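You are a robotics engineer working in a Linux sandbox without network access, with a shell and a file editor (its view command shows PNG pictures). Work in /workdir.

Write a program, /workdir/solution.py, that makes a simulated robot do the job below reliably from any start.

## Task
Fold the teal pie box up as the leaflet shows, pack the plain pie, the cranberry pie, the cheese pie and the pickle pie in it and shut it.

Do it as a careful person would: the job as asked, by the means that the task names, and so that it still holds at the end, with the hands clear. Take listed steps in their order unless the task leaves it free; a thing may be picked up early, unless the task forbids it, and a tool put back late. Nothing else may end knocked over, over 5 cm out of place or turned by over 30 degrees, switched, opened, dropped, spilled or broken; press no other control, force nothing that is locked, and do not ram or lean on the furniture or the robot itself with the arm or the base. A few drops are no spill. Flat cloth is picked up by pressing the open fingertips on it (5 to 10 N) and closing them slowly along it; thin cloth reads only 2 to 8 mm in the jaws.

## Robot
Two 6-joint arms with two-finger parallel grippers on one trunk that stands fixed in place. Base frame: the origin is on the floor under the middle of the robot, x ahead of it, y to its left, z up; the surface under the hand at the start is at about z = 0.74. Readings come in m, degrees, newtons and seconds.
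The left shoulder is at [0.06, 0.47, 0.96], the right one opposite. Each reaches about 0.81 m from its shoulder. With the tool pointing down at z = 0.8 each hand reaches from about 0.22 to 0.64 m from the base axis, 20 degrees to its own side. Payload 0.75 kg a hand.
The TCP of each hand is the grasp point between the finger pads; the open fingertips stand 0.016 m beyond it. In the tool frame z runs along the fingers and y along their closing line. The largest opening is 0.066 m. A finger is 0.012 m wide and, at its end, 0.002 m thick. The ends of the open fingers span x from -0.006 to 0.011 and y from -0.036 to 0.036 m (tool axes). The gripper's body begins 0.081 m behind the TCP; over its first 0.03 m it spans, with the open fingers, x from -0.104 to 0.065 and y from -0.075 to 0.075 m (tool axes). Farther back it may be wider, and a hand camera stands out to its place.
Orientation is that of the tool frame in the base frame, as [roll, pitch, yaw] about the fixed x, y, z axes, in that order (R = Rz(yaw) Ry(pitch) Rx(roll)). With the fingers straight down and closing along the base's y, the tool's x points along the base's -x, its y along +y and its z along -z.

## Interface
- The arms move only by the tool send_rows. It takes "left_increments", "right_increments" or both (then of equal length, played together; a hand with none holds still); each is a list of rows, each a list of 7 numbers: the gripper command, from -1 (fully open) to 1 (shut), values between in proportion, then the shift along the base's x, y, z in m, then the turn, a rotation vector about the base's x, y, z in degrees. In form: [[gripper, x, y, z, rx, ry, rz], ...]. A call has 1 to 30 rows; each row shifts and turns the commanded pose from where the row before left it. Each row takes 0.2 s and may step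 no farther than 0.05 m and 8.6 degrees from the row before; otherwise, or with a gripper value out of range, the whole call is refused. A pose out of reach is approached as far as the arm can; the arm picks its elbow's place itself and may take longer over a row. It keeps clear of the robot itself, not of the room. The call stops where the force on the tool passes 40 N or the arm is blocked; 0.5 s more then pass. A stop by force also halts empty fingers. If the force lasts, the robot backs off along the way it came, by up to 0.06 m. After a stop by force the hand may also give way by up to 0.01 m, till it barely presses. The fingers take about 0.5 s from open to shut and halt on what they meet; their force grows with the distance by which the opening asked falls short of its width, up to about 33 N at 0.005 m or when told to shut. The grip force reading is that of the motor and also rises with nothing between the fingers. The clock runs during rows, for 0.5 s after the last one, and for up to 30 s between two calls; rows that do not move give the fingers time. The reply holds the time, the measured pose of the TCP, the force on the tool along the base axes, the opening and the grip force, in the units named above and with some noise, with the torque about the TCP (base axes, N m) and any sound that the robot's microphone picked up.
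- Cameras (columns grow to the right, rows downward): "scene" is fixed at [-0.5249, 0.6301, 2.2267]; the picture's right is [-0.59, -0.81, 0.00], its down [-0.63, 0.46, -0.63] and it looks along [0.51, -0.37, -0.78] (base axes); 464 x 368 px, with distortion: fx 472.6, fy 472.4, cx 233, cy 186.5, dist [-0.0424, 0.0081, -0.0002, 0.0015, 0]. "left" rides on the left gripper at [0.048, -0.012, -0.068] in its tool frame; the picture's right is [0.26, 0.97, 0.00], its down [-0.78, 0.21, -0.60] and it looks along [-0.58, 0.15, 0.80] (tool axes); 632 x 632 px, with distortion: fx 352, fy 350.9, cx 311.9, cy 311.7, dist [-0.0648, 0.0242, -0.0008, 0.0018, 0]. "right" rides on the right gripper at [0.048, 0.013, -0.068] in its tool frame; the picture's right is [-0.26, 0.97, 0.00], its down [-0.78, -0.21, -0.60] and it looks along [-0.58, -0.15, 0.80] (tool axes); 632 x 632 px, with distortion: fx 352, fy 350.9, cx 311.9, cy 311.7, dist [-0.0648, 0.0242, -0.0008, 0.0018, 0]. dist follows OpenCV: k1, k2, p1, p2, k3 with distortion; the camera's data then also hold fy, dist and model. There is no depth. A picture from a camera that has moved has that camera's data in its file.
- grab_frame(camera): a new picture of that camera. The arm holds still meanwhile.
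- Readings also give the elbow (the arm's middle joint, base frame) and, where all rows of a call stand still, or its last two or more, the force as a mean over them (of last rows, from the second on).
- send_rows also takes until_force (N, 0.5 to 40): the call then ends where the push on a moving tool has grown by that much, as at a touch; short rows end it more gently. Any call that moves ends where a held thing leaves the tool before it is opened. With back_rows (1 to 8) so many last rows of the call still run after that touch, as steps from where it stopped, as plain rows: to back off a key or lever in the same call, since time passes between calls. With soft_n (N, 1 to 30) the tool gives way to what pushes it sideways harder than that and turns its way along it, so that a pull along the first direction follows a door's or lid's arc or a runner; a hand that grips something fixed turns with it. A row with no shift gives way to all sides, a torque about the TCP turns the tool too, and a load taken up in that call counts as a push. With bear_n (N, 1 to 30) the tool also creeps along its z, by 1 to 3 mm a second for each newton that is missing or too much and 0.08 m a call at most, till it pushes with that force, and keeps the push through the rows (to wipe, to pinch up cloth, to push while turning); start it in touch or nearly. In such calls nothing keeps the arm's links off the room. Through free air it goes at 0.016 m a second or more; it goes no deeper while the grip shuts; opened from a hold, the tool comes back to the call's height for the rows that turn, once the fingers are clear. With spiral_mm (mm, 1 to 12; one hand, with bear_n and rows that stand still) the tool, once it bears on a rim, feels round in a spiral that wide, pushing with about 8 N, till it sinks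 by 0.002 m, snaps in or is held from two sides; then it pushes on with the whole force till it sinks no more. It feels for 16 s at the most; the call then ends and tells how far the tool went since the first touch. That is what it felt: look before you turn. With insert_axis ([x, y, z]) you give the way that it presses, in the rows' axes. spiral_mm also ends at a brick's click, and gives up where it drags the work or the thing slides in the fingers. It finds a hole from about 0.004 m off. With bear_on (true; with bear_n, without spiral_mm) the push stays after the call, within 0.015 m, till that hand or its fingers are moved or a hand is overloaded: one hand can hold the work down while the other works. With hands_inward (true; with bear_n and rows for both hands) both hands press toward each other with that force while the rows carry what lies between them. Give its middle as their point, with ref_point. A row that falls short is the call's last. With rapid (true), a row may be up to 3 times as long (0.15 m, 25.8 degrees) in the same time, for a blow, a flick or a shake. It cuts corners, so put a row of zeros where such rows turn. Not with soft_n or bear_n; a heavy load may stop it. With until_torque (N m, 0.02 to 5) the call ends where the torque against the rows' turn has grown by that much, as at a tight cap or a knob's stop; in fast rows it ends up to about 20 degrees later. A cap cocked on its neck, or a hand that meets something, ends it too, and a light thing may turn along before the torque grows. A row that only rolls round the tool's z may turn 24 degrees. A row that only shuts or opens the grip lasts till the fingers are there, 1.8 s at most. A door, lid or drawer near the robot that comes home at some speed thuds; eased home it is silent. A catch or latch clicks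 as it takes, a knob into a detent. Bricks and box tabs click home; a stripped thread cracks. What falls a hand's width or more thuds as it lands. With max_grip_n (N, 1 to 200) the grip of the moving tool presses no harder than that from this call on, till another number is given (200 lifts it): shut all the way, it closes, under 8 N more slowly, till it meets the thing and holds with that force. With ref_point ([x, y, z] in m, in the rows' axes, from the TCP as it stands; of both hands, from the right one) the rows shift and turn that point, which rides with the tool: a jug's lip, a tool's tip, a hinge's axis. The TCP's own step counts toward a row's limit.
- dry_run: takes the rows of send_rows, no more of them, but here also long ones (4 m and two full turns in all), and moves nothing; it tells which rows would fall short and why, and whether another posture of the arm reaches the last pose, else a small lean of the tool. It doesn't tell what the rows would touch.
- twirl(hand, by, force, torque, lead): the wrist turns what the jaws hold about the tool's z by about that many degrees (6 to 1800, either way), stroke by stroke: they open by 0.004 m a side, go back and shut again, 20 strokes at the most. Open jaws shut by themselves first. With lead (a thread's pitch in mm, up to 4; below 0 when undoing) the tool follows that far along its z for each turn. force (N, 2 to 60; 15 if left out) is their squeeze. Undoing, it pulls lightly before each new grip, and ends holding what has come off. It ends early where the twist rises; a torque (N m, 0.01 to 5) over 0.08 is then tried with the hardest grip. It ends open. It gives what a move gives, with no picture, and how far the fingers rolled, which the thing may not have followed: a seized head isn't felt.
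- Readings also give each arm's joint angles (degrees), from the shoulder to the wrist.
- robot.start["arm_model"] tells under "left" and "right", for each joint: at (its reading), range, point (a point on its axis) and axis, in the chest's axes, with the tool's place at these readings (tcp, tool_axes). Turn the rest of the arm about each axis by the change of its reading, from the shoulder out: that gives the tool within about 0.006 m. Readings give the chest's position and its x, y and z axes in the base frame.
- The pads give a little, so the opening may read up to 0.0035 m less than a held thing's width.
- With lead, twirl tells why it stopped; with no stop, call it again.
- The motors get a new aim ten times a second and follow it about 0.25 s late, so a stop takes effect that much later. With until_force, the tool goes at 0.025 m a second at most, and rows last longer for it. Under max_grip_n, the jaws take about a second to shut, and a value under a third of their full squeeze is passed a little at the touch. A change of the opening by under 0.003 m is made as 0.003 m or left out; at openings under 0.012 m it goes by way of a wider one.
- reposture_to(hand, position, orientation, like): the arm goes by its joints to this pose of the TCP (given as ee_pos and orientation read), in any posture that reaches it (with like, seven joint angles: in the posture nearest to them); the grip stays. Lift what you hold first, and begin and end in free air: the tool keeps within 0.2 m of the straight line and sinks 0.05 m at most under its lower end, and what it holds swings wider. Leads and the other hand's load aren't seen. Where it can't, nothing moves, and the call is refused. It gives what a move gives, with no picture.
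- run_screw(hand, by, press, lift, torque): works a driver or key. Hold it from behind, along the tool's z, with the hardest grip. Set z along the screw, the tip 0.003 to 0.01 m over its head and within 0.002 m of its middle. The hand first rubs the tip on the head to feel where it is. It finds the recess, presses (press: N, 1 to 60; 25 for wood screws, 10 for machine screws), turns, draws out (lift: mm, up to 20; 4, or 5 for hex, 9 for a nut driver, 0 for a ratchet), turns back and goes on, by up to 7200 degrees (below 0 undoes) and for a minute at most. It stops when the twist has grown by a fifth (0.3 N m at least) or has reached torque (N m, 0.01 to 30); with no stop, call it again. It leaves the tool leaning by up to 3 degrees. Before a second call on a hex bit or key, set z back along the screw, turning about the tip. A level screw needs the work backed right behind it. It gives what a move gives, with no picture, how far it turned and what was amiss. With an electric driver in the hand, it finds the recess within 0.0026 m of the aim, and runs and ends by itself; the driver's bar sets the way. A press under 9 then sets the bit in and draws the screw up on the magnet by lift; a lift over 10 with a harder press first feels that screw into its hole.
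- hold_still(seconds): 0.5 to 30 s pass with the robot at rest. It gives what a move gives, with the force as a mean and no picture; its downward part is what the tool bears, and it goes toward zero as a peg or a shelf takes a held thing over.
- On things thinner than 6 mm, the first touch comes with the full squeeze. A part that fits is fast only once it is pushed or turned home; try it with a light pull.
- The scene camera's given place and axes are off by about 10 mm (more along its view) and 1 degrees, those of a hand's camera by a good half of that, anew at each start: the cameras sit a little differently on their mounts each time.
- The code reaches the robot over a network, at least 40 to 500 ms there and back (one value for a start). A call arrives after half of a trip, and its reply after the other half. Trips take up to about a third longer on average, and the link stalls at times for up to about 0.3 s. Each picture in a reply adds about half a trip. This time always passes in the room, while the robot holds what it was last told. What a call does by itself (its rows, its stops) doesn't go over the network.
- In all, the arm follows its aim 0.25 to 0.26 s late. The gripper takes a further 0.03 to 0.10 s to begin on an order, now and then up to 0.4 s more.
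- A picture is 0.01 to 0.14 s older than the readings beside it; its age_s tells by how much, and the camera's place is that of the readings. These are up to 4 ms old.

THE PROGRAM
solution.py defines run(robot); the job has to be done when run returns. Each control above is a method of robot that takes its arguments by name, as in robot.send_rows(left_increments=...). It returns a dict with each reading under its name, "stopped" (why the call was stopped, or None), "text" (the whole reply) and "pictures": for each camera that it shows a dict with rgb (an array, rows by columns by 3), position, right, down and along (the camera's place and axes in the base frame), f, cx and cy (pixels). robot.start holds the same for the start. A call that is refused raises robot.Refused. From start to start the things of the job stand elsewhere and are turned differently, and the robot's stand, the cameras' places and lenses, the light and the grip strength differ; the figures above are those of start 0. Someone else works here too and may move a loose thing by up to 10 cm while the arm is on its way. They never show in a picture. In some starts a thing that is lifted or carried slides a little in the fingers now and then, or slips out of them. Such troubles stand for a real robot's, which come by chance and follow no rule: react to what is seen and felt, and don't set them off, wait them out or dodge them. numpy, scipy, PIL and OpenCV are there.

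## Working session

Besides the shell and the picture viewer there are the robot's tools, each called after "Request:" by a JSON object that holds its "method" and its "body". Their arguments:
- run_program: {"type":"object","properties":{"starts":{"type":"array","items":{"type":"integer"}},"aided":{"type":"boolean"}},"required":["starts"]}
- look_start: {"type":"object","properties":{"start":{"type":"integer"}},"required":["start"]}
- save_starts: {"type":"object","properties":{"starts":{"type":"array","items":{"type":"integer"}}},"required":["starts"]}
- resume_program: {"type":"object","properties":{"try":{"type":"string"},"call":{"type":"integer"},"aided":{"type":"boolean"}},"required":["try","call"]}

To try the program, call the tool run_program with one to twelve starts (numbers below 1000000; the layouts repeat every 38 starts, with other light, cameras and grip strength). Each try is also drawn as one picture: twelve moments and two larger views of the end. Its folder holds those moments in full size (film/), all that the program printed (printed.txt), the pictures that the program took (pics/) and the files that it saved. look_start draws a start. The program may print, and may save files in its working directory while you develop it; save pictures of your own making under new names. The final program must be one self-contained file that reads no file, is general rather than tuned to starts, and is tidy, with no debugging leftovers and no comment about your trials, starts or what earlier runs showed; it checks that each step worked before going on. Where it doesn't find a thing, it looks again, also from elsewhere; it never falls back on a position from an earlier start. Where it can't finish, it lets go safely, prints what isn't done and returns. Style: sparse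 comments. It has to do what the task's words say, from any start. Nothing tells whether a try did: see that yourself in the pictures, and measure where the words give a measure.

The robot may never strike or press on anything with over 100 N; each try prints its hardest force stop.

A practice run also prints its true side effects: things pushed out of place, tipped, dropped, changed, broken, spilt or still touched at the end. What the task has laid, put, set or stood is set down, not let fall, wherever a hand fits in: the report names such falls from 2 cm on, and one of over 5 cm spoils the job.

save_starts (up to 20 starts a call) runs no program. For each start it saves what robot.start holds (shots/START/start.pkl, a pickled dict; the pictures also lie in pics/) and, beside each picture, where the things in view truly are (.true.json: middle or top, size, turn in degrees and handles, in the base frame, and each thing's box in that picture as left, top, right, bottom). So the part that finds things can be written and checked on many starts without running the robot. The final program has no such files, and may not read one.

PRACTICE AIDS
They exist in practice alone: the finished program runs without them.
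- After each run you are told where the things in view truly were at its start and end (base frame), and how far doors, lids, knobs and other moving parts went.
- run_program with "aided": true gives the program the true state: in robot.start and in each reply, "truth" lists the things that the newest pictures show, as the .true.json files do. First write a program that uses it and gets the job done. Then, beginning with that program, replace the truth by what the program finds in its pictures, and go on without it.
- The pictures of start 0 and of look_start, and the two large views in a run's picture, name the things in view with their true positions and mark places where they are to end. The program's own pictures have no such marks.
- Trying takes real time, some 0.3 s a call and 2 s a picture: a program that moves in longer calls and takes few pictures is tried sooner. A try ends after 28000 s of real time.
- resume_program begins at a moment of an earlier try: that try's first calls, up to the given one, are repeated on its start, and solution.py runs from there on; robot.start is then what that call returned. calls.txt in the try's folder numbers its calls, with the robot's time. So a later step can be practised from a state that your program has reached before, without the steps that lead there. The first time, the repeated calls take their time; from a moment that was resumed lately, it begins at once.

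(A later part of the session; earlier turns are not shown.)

```bash
cd /workdir && cat src/40_rig.py src/55_watch.py
```

```text
# ---------------------------------------------------------------- the arms

FRICTION, LOAD_FRICTION = vec(0.15, 0.21, 0.26, 0.2, 0.17, 0.18), vec(0, 0.08, 0.065, 0, 0, 0)
SAG = vec(0, 0.146, 0.143, 0.6, 0.4, 0)
STIFFNESS = vec(1.05, 6.0, 4.5, 0.8, 1.4, 0.4)  # N m a degree
NO_FORCE = np.zeros(3)
ROUND = np.array([(cos(a), sin(a), 0) for a in range(0, 360, 30)])
MASSES = ((1, vec(20, 0, 200), 0.8), (2, vec(0, 0, 120), 0.4), (3, vec(0, 0, 60), 0.4), (4, vec(0, 0, 50), 0.2),
          (5, vec(-10, 0, -10), 0.6))
ARM_SD = np.r_[1.0, 1.0, 1.0, 2.5, 2.5, 2.5, 0.12, 0.2, 0.4, 0.4]


def gravity_torque(hand, q):
    """What the arm's weight puts on joints 2 to 5, in N m."""
    frames = chain(hand, q)
    torque = np.zeros(6)
    for link, centre, mass in MASSES:
        p = apply(frames[link], centre)
        for j in range(1, link + 1):
            r, axis = p - frames[j][:3, 3], frames[j][:3, :3] @ JOINT_AXES[j]
            torque[j] += mass * 9.81e-3 * (r[0] * axis[1] - r[1] * axis[0])
    return torque[1:5]


def lead(hand, q, lean):
    """How far the command has to be ahead of the joints, given the way (-1 to 1) each one last moved."""
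    load = np.r_[0, gravity_torque(hand, q), 0]
    return lean * (FRICTION + LOAD_FRICTION * np.abs(load)) - SAG * load


def joint_error(errors, torque):
    return errors[:6] + np.r_[0, errors[6:] * torque, 0]


def strain_of(hand, q, point, push):
    """How far the joints yield when a point of the tool gives a push."""
    lever = forward(hand, q)[:3, :3] @ point
    return jacobian(hand, q).T @ np.r_[push, np.cross(lever, push)] / 1000 / STIFFNESS


def fingertip(opening, finger=0):
    """The end of a finger's pad (finger 1 or -1) or the point midway between the two (0), in the tool frame."""
    return vec(TIP_X, finger * opening / 2, TIP_Z)


class Arm:
    """One arm: its readings, its command and what is known of its errors. Poses are true ones unless called read."""

    def __init__(self, hand, reply):
        self.hand = hand
        self.errors, self.mount, self.finger = np.zeros(10), NOMINAL_MOUNT[hand], 0
        self.update(reply)
        self.aimed, self.lean, self.strain, self.grip, self.push = self.joints, np.zeros(6), np.zeros(6), MAX_OPEN, NO_FORCE
        self.command = self.joints + 0.75 * lead(hand, self.joints, 0)

    def update(self, reply):
        h = self.hand
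        self.read = pose(np.asarray(reply[h + "_ee_pos"]) * 1000,
                         Rotation.from_euler("xyz", reply[h + "_orientation"], degrees=True).as_matrix())
        self.joints = inverse(h, self.read, np.delete(reply[h + "_joint angles"], 2) * JOINT_SIGN[h])
        self.opening = reply[h + "_grip_width"] * 1000
        self.force = np.asarray(reply[h + "_force"], float)

    def error_at(self, q):
        return joint_error(self.errors, gravity_torque(self.hand, q))

    def pose_at(self, q):
        return forward(self.hand, q + self.error_at(q))

    def joints_for(self, T, near=None):
        q = inverse(self.hand, T, near)
        return q - self.error_at(q)

    @property
    def T(self):
        return self.pose_at(self.joints)

    @property
    def goal(self):
        return self.pose_at(self.aimed)

    def tip(self, finger=0):
        return apply(self.T, fingertip(self.opening, finger))

    @property
    def lag(self):
        """How far the working fingertip is short of where it was sent."""
        return apply(self.goal - self.T, fingertip(self.grip, self.finger))

    def cover(self, view, own):
        """Marks what this arm hides in a picture."""
        for finger in (-1, 1):
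            view.hide(apply(self.T, finger_points(self.opening, (finger,))), 5 if own else 9)
        if not own:
            centres, radii = body(self.hand, self.joints + self.error_at(self.joints), self.opening)
            for centre, radius in zip(centres[0, :len(BALLS)], radii):
                view.hide(centre + (radius + 4) * ROUND @ view.T[:3, :3].T, 3)

    def give(self, way):
        """How many mm the fingertip yields in a direction for each newton along it."""
        strain = strain_of(self.hand, self.joints, fingertip(self.grip, self.finger), way)
        return 1000 * np.radians(strain @ (strain * STIFFNESS))

    def row(self, q, grip, push):
        """The next row towards joint angles q, leading each joint by its friction, its sag and the push it is to give."""
        strain = strain_of(self.hand, q, fingertip(grip, self.finger), push)
        self.lean = np.clip(self.lean + (q - self.aimed + 0.25 * (strain - self.strain)) / 0.06, -1, 1)
        A = forward(self.hand, self.command)
        self.aimed, self.grip, self.push, self.strain = q, grip, push, strain
        self.command = q + lead(self.hand, q, self.lean) + strain
        B = forward(self.hand, self.command)
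        return [float(v) for v in (np.clip(1 - 2 * grip / MAX_OPEN, -1, 1), *(B[:3, 3] - A[:3, 3]) / 1000,
                                   *rotvec(B[:3, :3] @ A[:3, :3].T))]

    def commands(self, Q, pushes, finger=0):
        """What the joints will be told for true joint angles at which the tool gives pushes."""
        point, bias = fingertip(40, finger), lead(self.hand, Q[len(Q) // 2], 0) - self.error_at(Q[len(Q) // 2])
        return np.array([q + bias + (strain_of(self.hand, q, point, push) if push.any() else 0) for q, push in zip(Q, pushes)])

    def recount(self):
        """In free air: takes what is believed of the command from where the joints came to rest."""
        self.aimed, self.strain = self.joints, np.zeros(6)
        self.command = self.joints + lead(self.hand, self.joints, self.lean)


class Rig:
    """Both arms and the cameras."""

    def __init__(self, robot):
        self.robot = robot
        self.arms = {h: Arm(h, robot.start) for h in HANDS}
        self.heard, self.last_views = "", {}

    def __getitem__(self, hand):
        return self.arms[hand]

    def take(self, reply):
        for arm in self.arms.values():
            arm.update(reply)
        self.heard += " ".join(line for line in reply["text"].splitlines() if "sound" in line or "heard" in line)
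        if reply["stopped"]:
            for arm in self.arms.values():
                arm.lean, arm.push = np.zeros(6), NO_FORCE
                arm.recount()
        return reply["stopped"]

    def play(self, tracks, carrying=False, **options):
        """Plays lists of (joint angles, opening, push), one item a row, on one or both arms."""
        for hand, arm in self.arms.items():
            if hand not in tracks and arm.lean.any() and not arm.push.any():
                arm.lean = np.zeros(6)
                tracks = tracks | {hand: [(arm.aimed, arm.grip, NO_FORCE)]}
        count = max(map(len, tracks.values()))
        tracks = {h: t + t[-1:] * (count - len(t)) for h, t in tracks.items()}
        done = 0
        while done < count:
            rows, items, commands = {h + "_increments": [] for h in tracks}, [], {}
            while done < count and len(items) < 28:
                commands[done] = [arm.command for arm in self.arms.values()]
                steps = [vec(*self[h].row(*t[done])) for h, t in tracks.items()]
                parts = min(int(max(max(np.linalg.norm(r[1:4]) / 0.04, np.linalg.norm(r[4:]) / 8) for r in steps)) + 1, 3)
                for listed, r in zip(rows.values(), steps):
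                    listed += [np.r_[r[0], r[1:] / parts].tolist()] * parts
                items, done = items + [done] * parts, done + 1
            reply = self.robot.send_rows(**rows, **options)
            stopped, short = self.take(reply), re.search(r"out of reach.*?row (\d+).*", reply["text"])
            if short and not stopped:
                for arm, command in zip(self.arms.values(), commands[items[int(short[1]) - 1]]):
                    arm.aimed, arm.push, arm.strain, arm.command = arm.joints, NO_FORCE, np.zeros(6), command
                raise Astray(short[0])
            if stopped and (carrying or "left the tool" not in stopped):
                raise Astray(stopped)
            row = re.search(r"row (\d+)", stopped or "")
            if row:
                done = items[min(max(int(row[1]) - 1, 1), len(items) - 1)] + (len(set(items)) == 1)

    def track(self, hand, stops, grip=None, step=6.0, turn=3.0, start=None):
        """Rows along straight lines through the stops, each a pose or a pose and a push (N)."""
        arm = self[hand]
        grip = arm.grip if grip is None else grip
        q, _, F = start or (arm.aimed, grip, arm.push)
        A, track = arm.pose_at(q) @ pose(Z * TIP_Z), []
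        for stop in stops:
            B, G = stop if isinstance(stop, tuple) else (stop, NO_FORCE)
            B = B @ pose(Z * TIP_Z)
            count = int(np.ceil(max(np.linalg.norm((B - A)[:3, 3]) / step, np.linalg.norm(rotvec(B @ inv(A))) / turn,
                                    np.linalg.norm(G - F) / 5, 1e-3)))
            for t in np.arange(1, count + 1) / count:
                q = arm.joints_for(blend(A, B, t) @ pose(-Z * TIP_Z), q)
                track.append((q, grip, F + (G - F) * t))
            A, F = B, G
        return track

    def swing(self, hand, stations, grip=None, step=4.0):
        """Rows along straight lines in joint space."""
        arm = self[hand]
        grip = arm.grip if grip is None else grip
        a, track = arm.aimed, []
        for b in stations:
            far = np.linalg.norm(forward(hand, b)[:3, 3] - forward(hand, a)[:3, 3])
            turn = np.linalg.norm(rotvec(forward(hand, b) @ inv(forward(hand, a))))
            count = int(np.ceil(max(np.abs((b - a) * [1.3, 1.3, 1, 0.7, 0.8, 0.7]).max(), far / 7, turn * 0.7, 1e-3) / step))
            track += [(a + (b - a) * k / count, grip, NO_FORCE) for k in range(1, count + 1)]
            a = b
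        before = track[-2][0] if len(track) > 1 else arm.aimed
        return track[:-1] + [(before + (a - before) * t, grip, NO_FORCE) for t in (0.6, 0.9, 1)]

    def move(self, hand, poses, grip=None, step=6.0, turn=3.0, **options):
        self.play({hand: self.track(hand, poses, grip, step, turn)}, **options)

    def grip(self, hand, opening, rows=2, **options):
        self.play({hand: [(self[hand].aimed, opening, self[hand].push)] * rows}, **options)

    def look(self, camera):
        view = View(self.robot.grab_frame(camera=camera)["pictures"][camera])
        if camera in HANDS:
            view.T = self[camera].T @ self[camera].mount
        for arm in self.arms.values():
            arm.cover(view, arm.hand == camera)
        self.last_views[camera] = view
        return view


def solve_arms(sightings, mounts, carton):
    """Joint errors, camera mounts and the blank's place that best explain the sightings (hand, joints, pose, covariance)."""
    floor = np.diag(vec(0.4, 0.4, 0.4, 0.07, 0.07, 0.07) ** 2)
    torques = [gravity_torque(h, q) for h, q, _, _ in sightings]
    roots = [np.linalg.cholesky(np.linalg.inv(cov + floor)).T for _, _, _, cov in sightings]

    def parts(x):
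        arms = {h: (x[16 * i:16 * i + 10], x[16 * i + 10:16 * i + 16]) for i, h in enumerate(HANDS)}
        return arms, pose(carton.T[:3, 3] + [x[32], x[33], 0], rot(Z * x[34]) @ carton.T[:3, :3])

    def misses(x):
        arms, B = parts(x)
        out = []
        for (h, q, relative, _), torque, root in zip(sightings, torques, roots):
            seen, told = B @ relative, forward(h, q + joint_error(arms[h][0], torque)) @ mounted(h, arms[h][1])
            out.append(root @ np.r_[seen[:3, 3] - told[:3, 3], rotvec(seen[:3, :3] @ told[:3, :3].T)])
        priors = [np.r_[arms[h][0] / ARM_SD, np.linalg.cholesky(mounts[h][1]).T @ (arms[h][1] - mounts[h][0])] for h in HANDS]
        return np.concatenate(out + priors + [x[32:] / 100])

    x = np.r_[np.zeros(10), mounts["left"][0], np.zeros(10), mounts["right"][0], 0, 0, 0]
    n = 6 * len(sightings)
    for attempt in range(6):
        r = misses(x)
        J = np.stack([(misses(x + 1e-3 * e) - r) / 1e-3 for e in np.eye(len(x))], 1)
        w = np.ones(len(r))
        if attempt > 1:
            w[:n] = np.repeat(1 / (1 + (r[:n].reshape(-1, 6) ** 2).sum(1) / 30), 6)
        x -= np.linalg.solve(J.T @ (J * w[:, None]), J.T @ (w * r))
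    arms, B = parts(x)
    return arms, Carton(B[0, 3], B[1, 3], atan(B[1, 0], B[0, 0])), np.linalg.norm(misses(x)[:n].reshape(-1, 6), axis=1)
# ---------------------------------------------------------------- keeping an eye on the carton

class Watcher(Cell):
    """Follows the carton's place and shape with the hands' cameras."""

    def __init__(self, robot):
        super().__init__(robot)
        self.wary = True

    def carton_view(self, view):
        for top in self.pies.values():
            if top[2] > PIE_TOP - 3 or np.linalg.norm((top - self.box.T[:3, 3])[:2]) < 90:
                view.hide(top + PIE_RIMS, 4)
        return view

    def observe(self, hand, view=None):
        """Corrects the carton's place from where the hand stands."""
        slack = {name: 2.5 for name, angle in self.box.angles.items() if abs(angle) > 1}
        box, _, info = fit_carton([self.carton_view(view or self.look(hand))], self.box, (1.0, 0.2), (8.0, 4.0), slack, WIDE_SEARCH)
        if info["hits"] > 25 and info["share"] > 0.4:
            self.box = box
        elif info["free"] > 50 and self.wary:
            raise Astray("the carton is not where it was")

    def insight(self, hand, q, doubts):
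        """How much a picture from the joint angles q would tell about each doubtful crease and about the carton's place."""
        arm, view = self[hand], copy.copy(self.last_views[hand])
        view.T, view.hidden = arm.pose_at(q) @ arm.mount, np.zeros_like(view.hidden)
        for finger in (-1, 1):
            view.hide(apply(arm.pose_at(q), finger_points(MAX_OPEN, (finger,))), 5)
        self[self.other(hand)].cover(view, False)
        frames = self.box.frames()
        P, u, n, owner, free = visible_edges(self.carton_view(view), view.T, np.array(list(frames.values())))
        told, weight = [], np.where(free, 1.0, 0.15)
        for crease in doubts:
            turn = frames[crease] @ about(vec(*PANELS[crease][1], 0), PANELS[crease][2]) @ inv(frames[crease])
            shift = ((view.project(apply(turn, P)) - u) * n).sum(1).clip(-1, 1)
            told.append((weight * shift ** 2)[owner == NAMES.index(crease)].sum())
        return np.array(told + [weight[~MOVED_BY[owner][:, [CREASES.index(c) for c in doubts]].any(1)].sum() / 10])

    def inspect(self, hand, doubts, least=1):
        """Measures the carton from good viewpoints; doubts gives the range in which to seek the angle of each crease."""
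        target = np.mean([self.box.point(name, *OUTLINES[NAMES.index(name)].mean(0)) for name in (*doubts, "floor")], 0)
        distance = 300 if {"lid", "flap"} & set(doubts) or not doubts else 240
        options = [(q, self.insight(hand, q, doubts))
                   for q in self.vantages(hand, target, distance, lambda sights: 3 * (sights[:, 2] + 0.8) ** 2, 12)]
        views, told, box, info = [], 0.5, self.box, {"share": 0}
        while options and len(views) < 3:
            q, gain = options.pop(int(np.argmax([np.log(told + gain).mean() - np.abs(q - self[hand].aimed).max() / 250
                                                 for q, gain in options])))
            self.go(hand, q, MAX_OPEN)
            views.append(self.carton_view(self.look(hand)))
            told = told + gain
            box, info = measure(views, self.box, doubts)
            if info["share"] < 0.5:
                box, info = max((box, info), measure(views, search_carton(views, self.box), doubts), key=lambda fit: fit[1]["hits"])
            if len(views) >= least and info["share"] > 0.6 and \
                    all(info["crease_hits"][c] >= 8 and info["angle_sd"][c] < 2 for c in doubts):
                break
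        if info["share"] < 0.45:
            raise Astray("the carton was not made out")
        self.box = box
```

```bash
cd /workdir && cat src/60_stroke.py
```

```text
# ---------------------------------------------------------------- planning strokes

# The tool's pose, its opening, the force it gives, the carton's shape and the way in which the pushed panel goes.
Stop = namedtuple("Stop", "T opening push box way", defaults=[Z])
Plan = namedtuple("Plan", "cost hand finger stops hold")  # stops(box) gives the stroke; hold is the other hand's pose on the box
Course = namedtuple("Course", "hand stops joints told cost")
HOLDS = np.array([rot(Z * spin) @ rot(Y * tilt) @ aim(-Z, X) for spin in range(0, 360, 15) for tilt in range(-36, 37, 9)])
HOLD_FORCE, DRAG_FORCE, ARMS_APART = 22.0, 12.0, 20.0


def standing(R, opening, finger, p):
    """The tool's pose with the lowest corner of a finger (or, for 0, the point between the two) at p."""
    points = finger_points(opening, (finger,) if finger else (-1, 1)) @ R.T
    t = R @ (fingertip(opening, finger) - X * TIP_WIDTH / 2 * np.clip(5 * R[2, 0], -1, 1))
    return pose(p - vec(t[0], t[1], points[:, 2].min()), R)


def touching(box, name, u, v, R, opening, finger, gap=0.0):
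    """The tool's pose with a fingertip over the point (u, v) of a panel, so that the finger just meets its outer face."""
    F = box.frames()[name]
    T = pose(apply(F, vec(u, v, 0)) - R @ fingertip(opening, finger), R)
    P = apply(inv(F) @ T, finger_points(opening, (finger,) if finger else (-1, 1), FINE_HULL))
    lines = EDGE_LINES[NAMES.index(name)]
    over = (P[:, :2] @ lines[:, :2].T + lines[:, 2] < 0.3).all(1)
    return pose(-F[:3, 2] * (P[over, 2].max(initial=0) + CARD / 2 + gap)) @ T


def shifted(T, d):
    return pose(d) @ T


def counter(push):
    """What the holding hand gives while the other one pushes."""
    return -Z * HOLD_FORCE - 0.5 * push * [1, 1, 0]


def arms_gap(hand, Q, mate, others):
    """The least gap between two arms that go through lists of joint angles in step."""
    (P, radius), (O, _) = body(hand, Q, MAX_OPEN), body(mate, others, MAX_OPEN)
    return (np.linalg.norm(P[:, COARSE, None] - O[:, None, COARSE], axis=-1) - radius[COARSE, None] - radius[COARSE]).min()


class Planner(Watcher):
    """Chooses how the hands stand for a stroke, and plays it."""

    def __init__(self, robot):
        super().__init__(robot)
        self.holding = {}

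    def reachable(self, hand, points, cost, opening=0.0, finger=0, orientations=ORIENTATIONS):
        """(cost, orientation) for those tool orientations with which a fingertip gets to all the points."""
        R = orientations[np.isfinite(cost)]
        T = poses(np.array(points)[:, None] - R @ fingertip(opening, finger), R)
        room = ease(inverses(hand, T) - self[hand].errors[:6]).min(0)
        bulk = np.einsum("...ij,kj->...ki", T[..., :3, :3], BALL_CENTRE[ON_HAND]) + T[..., None, :3, 3]
        free = gap_to_blocks(bulk, BALL_RADIUS[ON_HAND], self.fixtures).min((0, 2)) > 5
        cost = cost[np.isfinite(cost)] + 6 / np.maximum(room, 1)
        return [(k, r) for k, r, ok in zip(cost, R, free & (room > 2)) if ok]

    def joints_along(self, hand, stops):
        Q = inverses(hand, np.array([s.T for s in stops]))
        smooth = np.abs(np.diff(Q, axis=0)).max(initial=0) < 90
        return Q if smooth and ease(Q - self[hand].error_at(Q[len(Q) // 2])).min() > 2 else None

    def room_along(self, hand, Q, stops, touched):
        """The least gap, beyond what is needed, between the arm and all that it is not to touch on its way."""
        least, n = np.inf, len(BALLS) - 2
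        for q, stop in zip(Q, stops):
            P, radius = body(hand, q, stop.opening)
            P, radius = P[0, 2:], radius[2:]
            least = min(least, gap_to_blocks(P, radius, self.fixtures).min() - 7, (P[:n, 2] - radius[:n]).min() - TABLE - 6,
                        gap_to_blocks(P[:n], radius[:n], panel_blocks(stop.box)).min() - 5,
                        gap_to_blocks(P[n:], 0, panel_blocks(stop.box, touched)).min() - 3)
            if least < 0:
                break
        return least

    def hold_options(self, hand, spots, target=None):
        """Ways to press the carton on the table with both open fingertips, best first, as (cost, pose in the box frame)."""
        options = []
        for k, spot in spots:
            points = [self.box.at(*spot, CARD), self.box.at(*spot, 50)] + ([] if target is None else [apply(target, vec(*spot, CARD))])
            options += [(c, inv(self.box.T) @ standing(R, MAX_OPEN, 0, points[0]))
                        for c, R in self.reachable(hand, points, k + 0.3 * (1 + HOLDS[:, 2, 2]), MAX_OPEN, 0, HOLDS)]
        options.sort(key=lambda o: o[0])
        now = self.holding.get(hand)
        if now is not None:
            options[:0] = [(k / 2, now) for k, spot in spots if np.linalg.norm(apply(now, fingertip(0))[:2] - spot) < 8][:1]
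        return options

    def course(self, hand, stops, touched, finger=0):
        """The true joint angles and the commands along a stroke, with a cost for how tight it is; None if it does not fit."""
        Q = self.joints_along(hand, stops)
        room = -1 if Q is None else self.room_along(hand, Q, stops, touched)
        if room < 0:
            return None
        told = self[hand].commands(Q, [s.push for s in stops], finger)
        if gap_to_self(hand, told, max(s.opening for s in stops)).min() < 7 or ease(told).min() < 0:
            return None
        return Course(hand, stops, Q, told, 2 / (room + 2) + 4 / max(ease(Q).min(), 2))

    def fitting(self, hand, options, touched, tries):
        """Of the strokes (cost, finger, stops), best first, those that fit and differ from each other, each with its course."""
        tried = []
        for cost, finger, make in sorted(options, key=lambda o: o[0])[:8 * tries]:
            if len(tried) >= tries:
                return
            stops = make(self.box)
            T = stops[len(stops) // 2].T
            if all(np.abs((T - other)[:3] / [0.2, 0.2, 0.2, 20]).max() >= 1 for other in tried):
                course = self.course(hand, stops, touched, finger)
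                if course:
                    tried.append(T)
                    yield Plan(cost + course.cost, hand, finger, make, None), course

    def holder_for(self, course, holds):
        """The first of the holds (costs, poses, joints, bodies) that keeps clear of the working arm and of the raised panels."""
        mate, stops = self[self.other(course.hand)], course.stops
        P, radius = body(course.hand, course.joints, MAX_OPEN)
        few = np.linspace(0, len(P) - 1, 4).astype(int)
        raised = list({T.round(1).tobytes(): (T, half) for s in stops for T, half in panel_blocks(s.box, s.box.lying())}.values())
        costs, poses_, joints, bodies = holds
        index = np.flatnonzero(gap_between(bodies[:, BULKY], radius[BULKY], P[few][:, BULKY].reshape(-1, 3),
                                           np.tile(radius[BULKY], 4)).min(1) > ARMS_APART)
        for chunk in np.array_split(index, len(index) // 25 + 1):
            chunk = chunk[gap_between(bodies[chunk][:, COARSE], radius[COARSE], P[:, COARSE].reshape(-1, 3),
                                      np.tile(radius[COARSE], len(P))).min(1, initial=np.inf) > ARMS_APART]
            for i in chunk[gap_to_blocks(bodies[chunk], radius, raised).min(1, initial=np.inf) > 8][:4]:
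                told = mate.commands(joints[[i] * len(stops[::2])], [counter(s.push) for s in stops[::2]])
                if gap_to_self(mate.hand, told, MAX_OPEN).min() > 7 and ease(told).min() > 0 and \
                        arms_gap(course.hand, course.told[::2], mate.hand, told) > 2:
                    return costs[i], poses_[i]
        return np.inf, None

    def holds(self, hand, spots):
        """The ways to hold the carton that keep clear of the room, as arrays of costs, poses, joints and bodies."""
        found, n = self.hold_options(hand, spots), len(BALLS)
        costs, poses_ = np.array([k for k, _ in found]), [T for _, T in found]
        joints = inverses(hand, self.box.T @ np.array(poses_).reshape(-1, 4, 4)) if found else np.zeros((0, 6))
        bodies, radius = body(hand, joints, MAX_OPEN)
        fits = np.flatnonzero((gap_to_blocks(bodies[:, 2:], radius[2:], self.fixtures).min(1) > 8) &
                              ((bodies[:, :n, 2] - radius[:n]).min(1) > TABLE + 8))
        return costs[fits], [poses_[i] for i in fits], joints[fits], bodies[fits]

    def choose(self, hand, options, touched, spots=None, tries=14, beat=np.inf):
        """The best of the strokes (cost, finger, stops) that fits, with a place for the other hand to hold the carton."""
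        holds, best = None, None
        for plan, course in self.fitting(hand, [o for o in options if o[0] < beat], touched, tries):
            if plan.cost - course.cost >= beat:
                break
            if spots and plan.cost < beat:
                holds = holds or self.holds(self.other(hand), spots)
                extra, hold = self.holder_for(course, holds)
                plan = plan._replace(cost=plan.cost + extra, hold=hold)
            if plan.cost < beat:
                best, beat = plan, plan.cost
        return best

    def pair(self, first, second, cost=lambda a, b: 0):
        """The best two strokes, one from each list of (plan, course), that the hands can play in step; None if there are none."""
        for (a, one), (b, other) in sorted(product(first, second), key=lambda p: p[0][0].cost + p[1][0].cost + cost(p[0][1], p[1][1]))[:60]:
            if arms_gap(a.hand, one.joints, b.hand, other.joints) > ARMS_APART and arms_gap(a.hand, one.told, b.hand, other.told) > 2:
                return a, b
        return None

    def best_of(self, groups):
        """The best plan over groups of (hand, options, touched, spots); None if there is none."""
        best = None
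        for group in sorted((g for g in groups if g[1]), key=lambda g: min(o[0] for o in g[1])):
            best = self.choose(*group, beat=best.cost if best else np.inf) or best
        return best

    def let_go(self, hand):
        if self.holding.pop(hand, None) is not None:
            self.move(hand, [self[hand].T, shifted(self[hand].T, Z * 12), shifted(self[hand].T, Z * 45)], step=8)

    def arrange(self, goals):
        """Brings one or both hands to (pose, opening) through free air, getting the other arm out of the way if need be."""
        joints = {h: self[h].joints_for(T) for h, (T, _) in goals.items()}
        order = list(goals)
        if len(order) == 2 and self.clearance(order[0], joints[order[0]], blocks=[])[0] < 25:
            order.reverse()
        for hand in order:
            mate = self.other(hand)
            if mate not in self.holding and self.clearance(hand, joints[hand], blocks=[], table=False)[0] < 4:
                self.park(mate)
            self.go(hand, joints[hand], goals[hand][1], margin=20)

    def press_down(self, hand, hold, force=HOLD_FORCE):
        T = self.box.T @ hold
        self[hand].finger = 0
        self.move(hand, [shifted(T, Z * 8), T, (T, -Z * force)], step=6)
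        self.holding[hand] = hold

    def take_up(self, plan):
        """Sets the holding hand down and brings the working hand to the start of its stroke."""
        hand, mate, first = plan.hand, self.other(plan.hand), plan.stops(self.box)[0]
        self.let_go(hand)
        if plan.hold is None or plan.hold is not self.holding.get(mate):
            self.let_go(mate)
        if plan.hold is not None and mate not in self.holding:
            self.arrange({mate: (shifted(self.box.T @ plan.hold, Z * 45), MAX_OPEN), hand: (first.T, first.opening)})
            self.observe(mate)
            self.press_down(mate, plan.hold)
        else:
            self.arrange({hand: (first.T, first.opening)})
        self[hand].finger = plan.finger

    def stroke(self, hand, stops, step=5.0, turn=3.0, **options):
        """Plays the stops, while a holding hand pushes back."""
        track, start = [], None
        for stop in stops:
            track += self.track(hand, [(stop.T, stop.push)], stop.opening, step, turn, start)
            start = track[-1]
        tracks, mate = {hand: track}, self[self.other(hand)]
        if mate.hand in self.holding:
            tracks[mate.hand] = [(mate.aimed, mate.grip, counter(push)) for _, _, push in track]
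        self.play(tracks, **options)
        if mate.hand in self.holding and np.linalg.norm(mate.lag) > 14:
            raise Astray("the holding hand slipped")

    def duet(self, stops, step=5.0, turn=3.0):
        """Plays equally long lists of stops on both hands in step."""
        tracks = {hand: [] for hand in stops}
        for both in zip(*stops.values()):
            parts = [self.track(hand, [(stop.T, stop.push)], stop.opening, step, turn, track[-1] if track else None)
                     for (hand, track), stop in zip(tracks.items(), both)]
            count = max(map(len, parts))
            for track, part in zip(tracks.values(), parts):
                track += [part[(k * len(part)) // count] for k in range(count)]
        self.play(tracks)

    def drive(self, hand, stops, step=4.0, follow=False):
        """Pushes through the stops, aiming farther or less far as the finger lags or leads. False if it slipped off."""
        arm, extra, deeper = self[hand], 0.0, 0.0
        for stop in stops:
            across = unit(stop.push - (stop.push @ stop.way) * stop.way) * follow
            self.stroke(hand, [stop._replace(T=shifted(stop.T, extra * stop.way + deeper * across))], step=step)
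            lag = arm.lag - extra * stop.way
            if lag @ stop.way < -22 or np.linalg.norm(lag) > 26:
                return False
            give = arm.give(stop.way)
            extra = np.clip(extra + 0.7 * lag @ stop.way, -give * max(stop.push @ stop.way, 0), min(7 * give + 4, 24))
            deeper = np.clip(deeper - 0.8 * lag @ across, -4, 10)
        return True

    def pause(self, seconds):
        for part in np.diff(np.r_[np.arange(0, seconds, 30), seconds]):
            self.take(self.robot.hold_still(seconds=max(float(part), 0.5)))

    def back_off(self, hand):
        """Lets go of whatever the hand holds or touches and draws back along the fingers."""
        arm = self[hand]
        if hand in self.holding:
            self.let_go(hand)
        elif self.clearance(hand, arm.joints, arm.opening)[0] < 12:
            opening = min(arm.opening + 18, MAX_OPEN) if arm.opening > arm.grip + 1 else arm.grip
            self.stroke(hand, [Stop(arm.T, opening, NO_FORCE, None)] * 3 + [Stop(arm.T @ pose(-Z * 50), opening, NO_FORCE, None)])

    def leeway(self, box):
        """How far a carton lies within bounds: on the table, off the other things and, where it stands up, off the platform."""
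        P = box.outline()
        return min(gap_to_blocks(P, 0, self.things + [pie_block(top) for top in self.pies.values()]).min() - 20,
                   P[P[:, 2] > TABLE + 20, 0].min(initial=np.inf) - 190, P[:, 0].min() - 60, box.T[0, 3] - self.table_edge - 75)

    def places(self, spots):
        """Poses to which the carton may be slid, those nearest to one of the spots (x, y, yaw) first."""
        here, scale = vec(*self.box.T[:2, 3], self.box.yaw), vec(35, 60, 13)
        if cos(here[2]) < 0:
            spots = [(x, -y, 180 - yaw) for x, y, yaw in spots]
        grid = lattice(np.arange(280, 501, 15.0), np.arange(-200, 261, 20.0), np.arange(-32, 33, 8.0) + 180 * (cos(here[2]) < 0))

        def apart(a, b):
            return np.linalg.norm(np.c_[(a - b)[:, :2], wrap((a - b)[:, 2])] / scale, axis=1)

        tried, least = here[None], min(self.leeway(self.box), 0)
        for place in grid[np.argsort(np.min([apart(grid, spot) for spot in spots], 0) + 0.1 * apart(grid, here))]:
            box = self.box.moved(Carton(*place).T)
            if apart(tried, place).min() > 0.75 and self.leeway(box) >= 0 and \
                    all(self.leeway(box.moved(blend(self.box.T, box.T, t))) >= least - 8 for t in (0.25, 0.5, 0.75)):
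                tried = np.vstack([tried, place])
                yield box

    def situate(self, planner, spots, good):
        """A plan for a stroke. Where the best one costs more than good, the carton is first slid to a better place."""
        plan = planner()
        for slack in (0.35, 0.8, np.inf):
            if plan and plan.cost < good + slack:
                return plan
            here, better, bar = self.box, [], plan.cost - 0.35 if plan else np.inf
            for count, self.box in enumerate(list(islice(self.places(spots), 30))):
                trial = planner()
                if trial and trial.cost < bar:
                    better, bar = [self.box.T] + better, trial.cost
                if bar < good + 0.08 * count:
                    break
            self.box = here
            if not any(self.slide_box(T, hands) for hands in (2, 1) for T in better):
                break
            plan = planner()
        if plan is None:
            raise Astray("no way to reach the carton")
        return plan

    def drags(self, hand, target):
        """Strokes with which a hand, pressing on a panel that lies flat, takes the carton to a pose."""
        def stops(box, hold):
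            shapes = [box.moved(blend(box.T, target, t)) for t in np.linspace(0, 1, 5)]
            force = DRAG_FORCE * (0.3 * unit(((target - box.T) @ hold)[:3, 3]) - Z)
            return [Stop(shifted(box.T @ hold, Z * 45), MAX_OPEN, NO_FORCE, box)] + \
                [Stop(b.T @ hold, MAX_OPEN, force, b) for b in shapes] + \
                [Stop(shifted(target @ hold, Z * 45), MAX_OPEN, NO_FORCE, shapes[-1])]

        lying, found = self.box.lying(), []
        ys = [0, -45, 45] + [-112] * ("front" in lying) + [112, 180] * ("lid" in lying)
        for y in ys:
            spots = [(abs(x) / 150, vec(x, y)) for x in (-30, 0, 30)]
            options = [(k, 0, lambda box, hold=hold: stops(box, hold)) for k, hold in self.hold_options(hand, spots, target)]
            found += islice(self.fitting(hand, options, lying, 8), 3)
        return found

    def slide_box(self, target, hands):
        """Drags the carton to a pose; one hand alone does not turn it. False if the hands cannot."""
        if hands == 1:
            target = pose(target[:3, 3], self.box.T[:3, :3])
            if np.linalg.norm((target - self.box.T)[:3, 3]) < 15 or self.leeway(self.box.moved(target)) < min(self.leeway(self.box), 0):
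                return False
        ways = [self.drags(hand, target) for hand in HANDS]
        if hands == 1:
            plans = sorted((plan for way in ways for plan, _ in way), key=lambda plan: plan.cost)[:1]
        else:
            plans = self.pair(*ways, lambda a, b: 150 / np.linalg.norm((a.stops[1].T - b.stops[1].T)[:2, 3]))
        if not plans:
            return False
        for hand in HANDS:
            self.let_go(hand)
        if hands == 1:
            self.park(self.other(plans[0].hand))
        self.arrange({plan.hand: (plan.stops(self.box)[0].T, MAX_OPEN) for plan in plans})
        self.observe(plans[0].hand)
        paths = {plan.hand: plan.stops(self.box) for plan in plans}
        for hand, path in paths.items():
            self.press_down(hand, inv(self.box.T) @ path[1].T, DRAG_FORCE)
        self.duet({hand: path[1:-1] for hand, path in paths.items()}, step=6, turn=1.5)
        for _ in range(2):
            self.duet({hand: [path[-2]._replace(T=shifted(self[hand].goal, 0.7 * (path[-2].T - self[hand].T)[:3, 3] * [1, 1, 0]))]
                       for hand, path in paths.items()})
        self.duet({hand: [Stop(shifted(self[hand].T, Z * z), MAX_OPEN, NO_FORCE, None) for z in (0, 12, 45)] for hand in paths}, step=8)
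        self.holding, self.box = {}, self.box.moved(target)
        self.inspect(plans[0].hand, {})
        return True

    def begin(self, plan):
        """Gets ready for a stroke, looks where the carton is and returns the stops."""
        self.take_up(plan)
        self.observe(plan.hand)
        return plan.stops(self.box)
```

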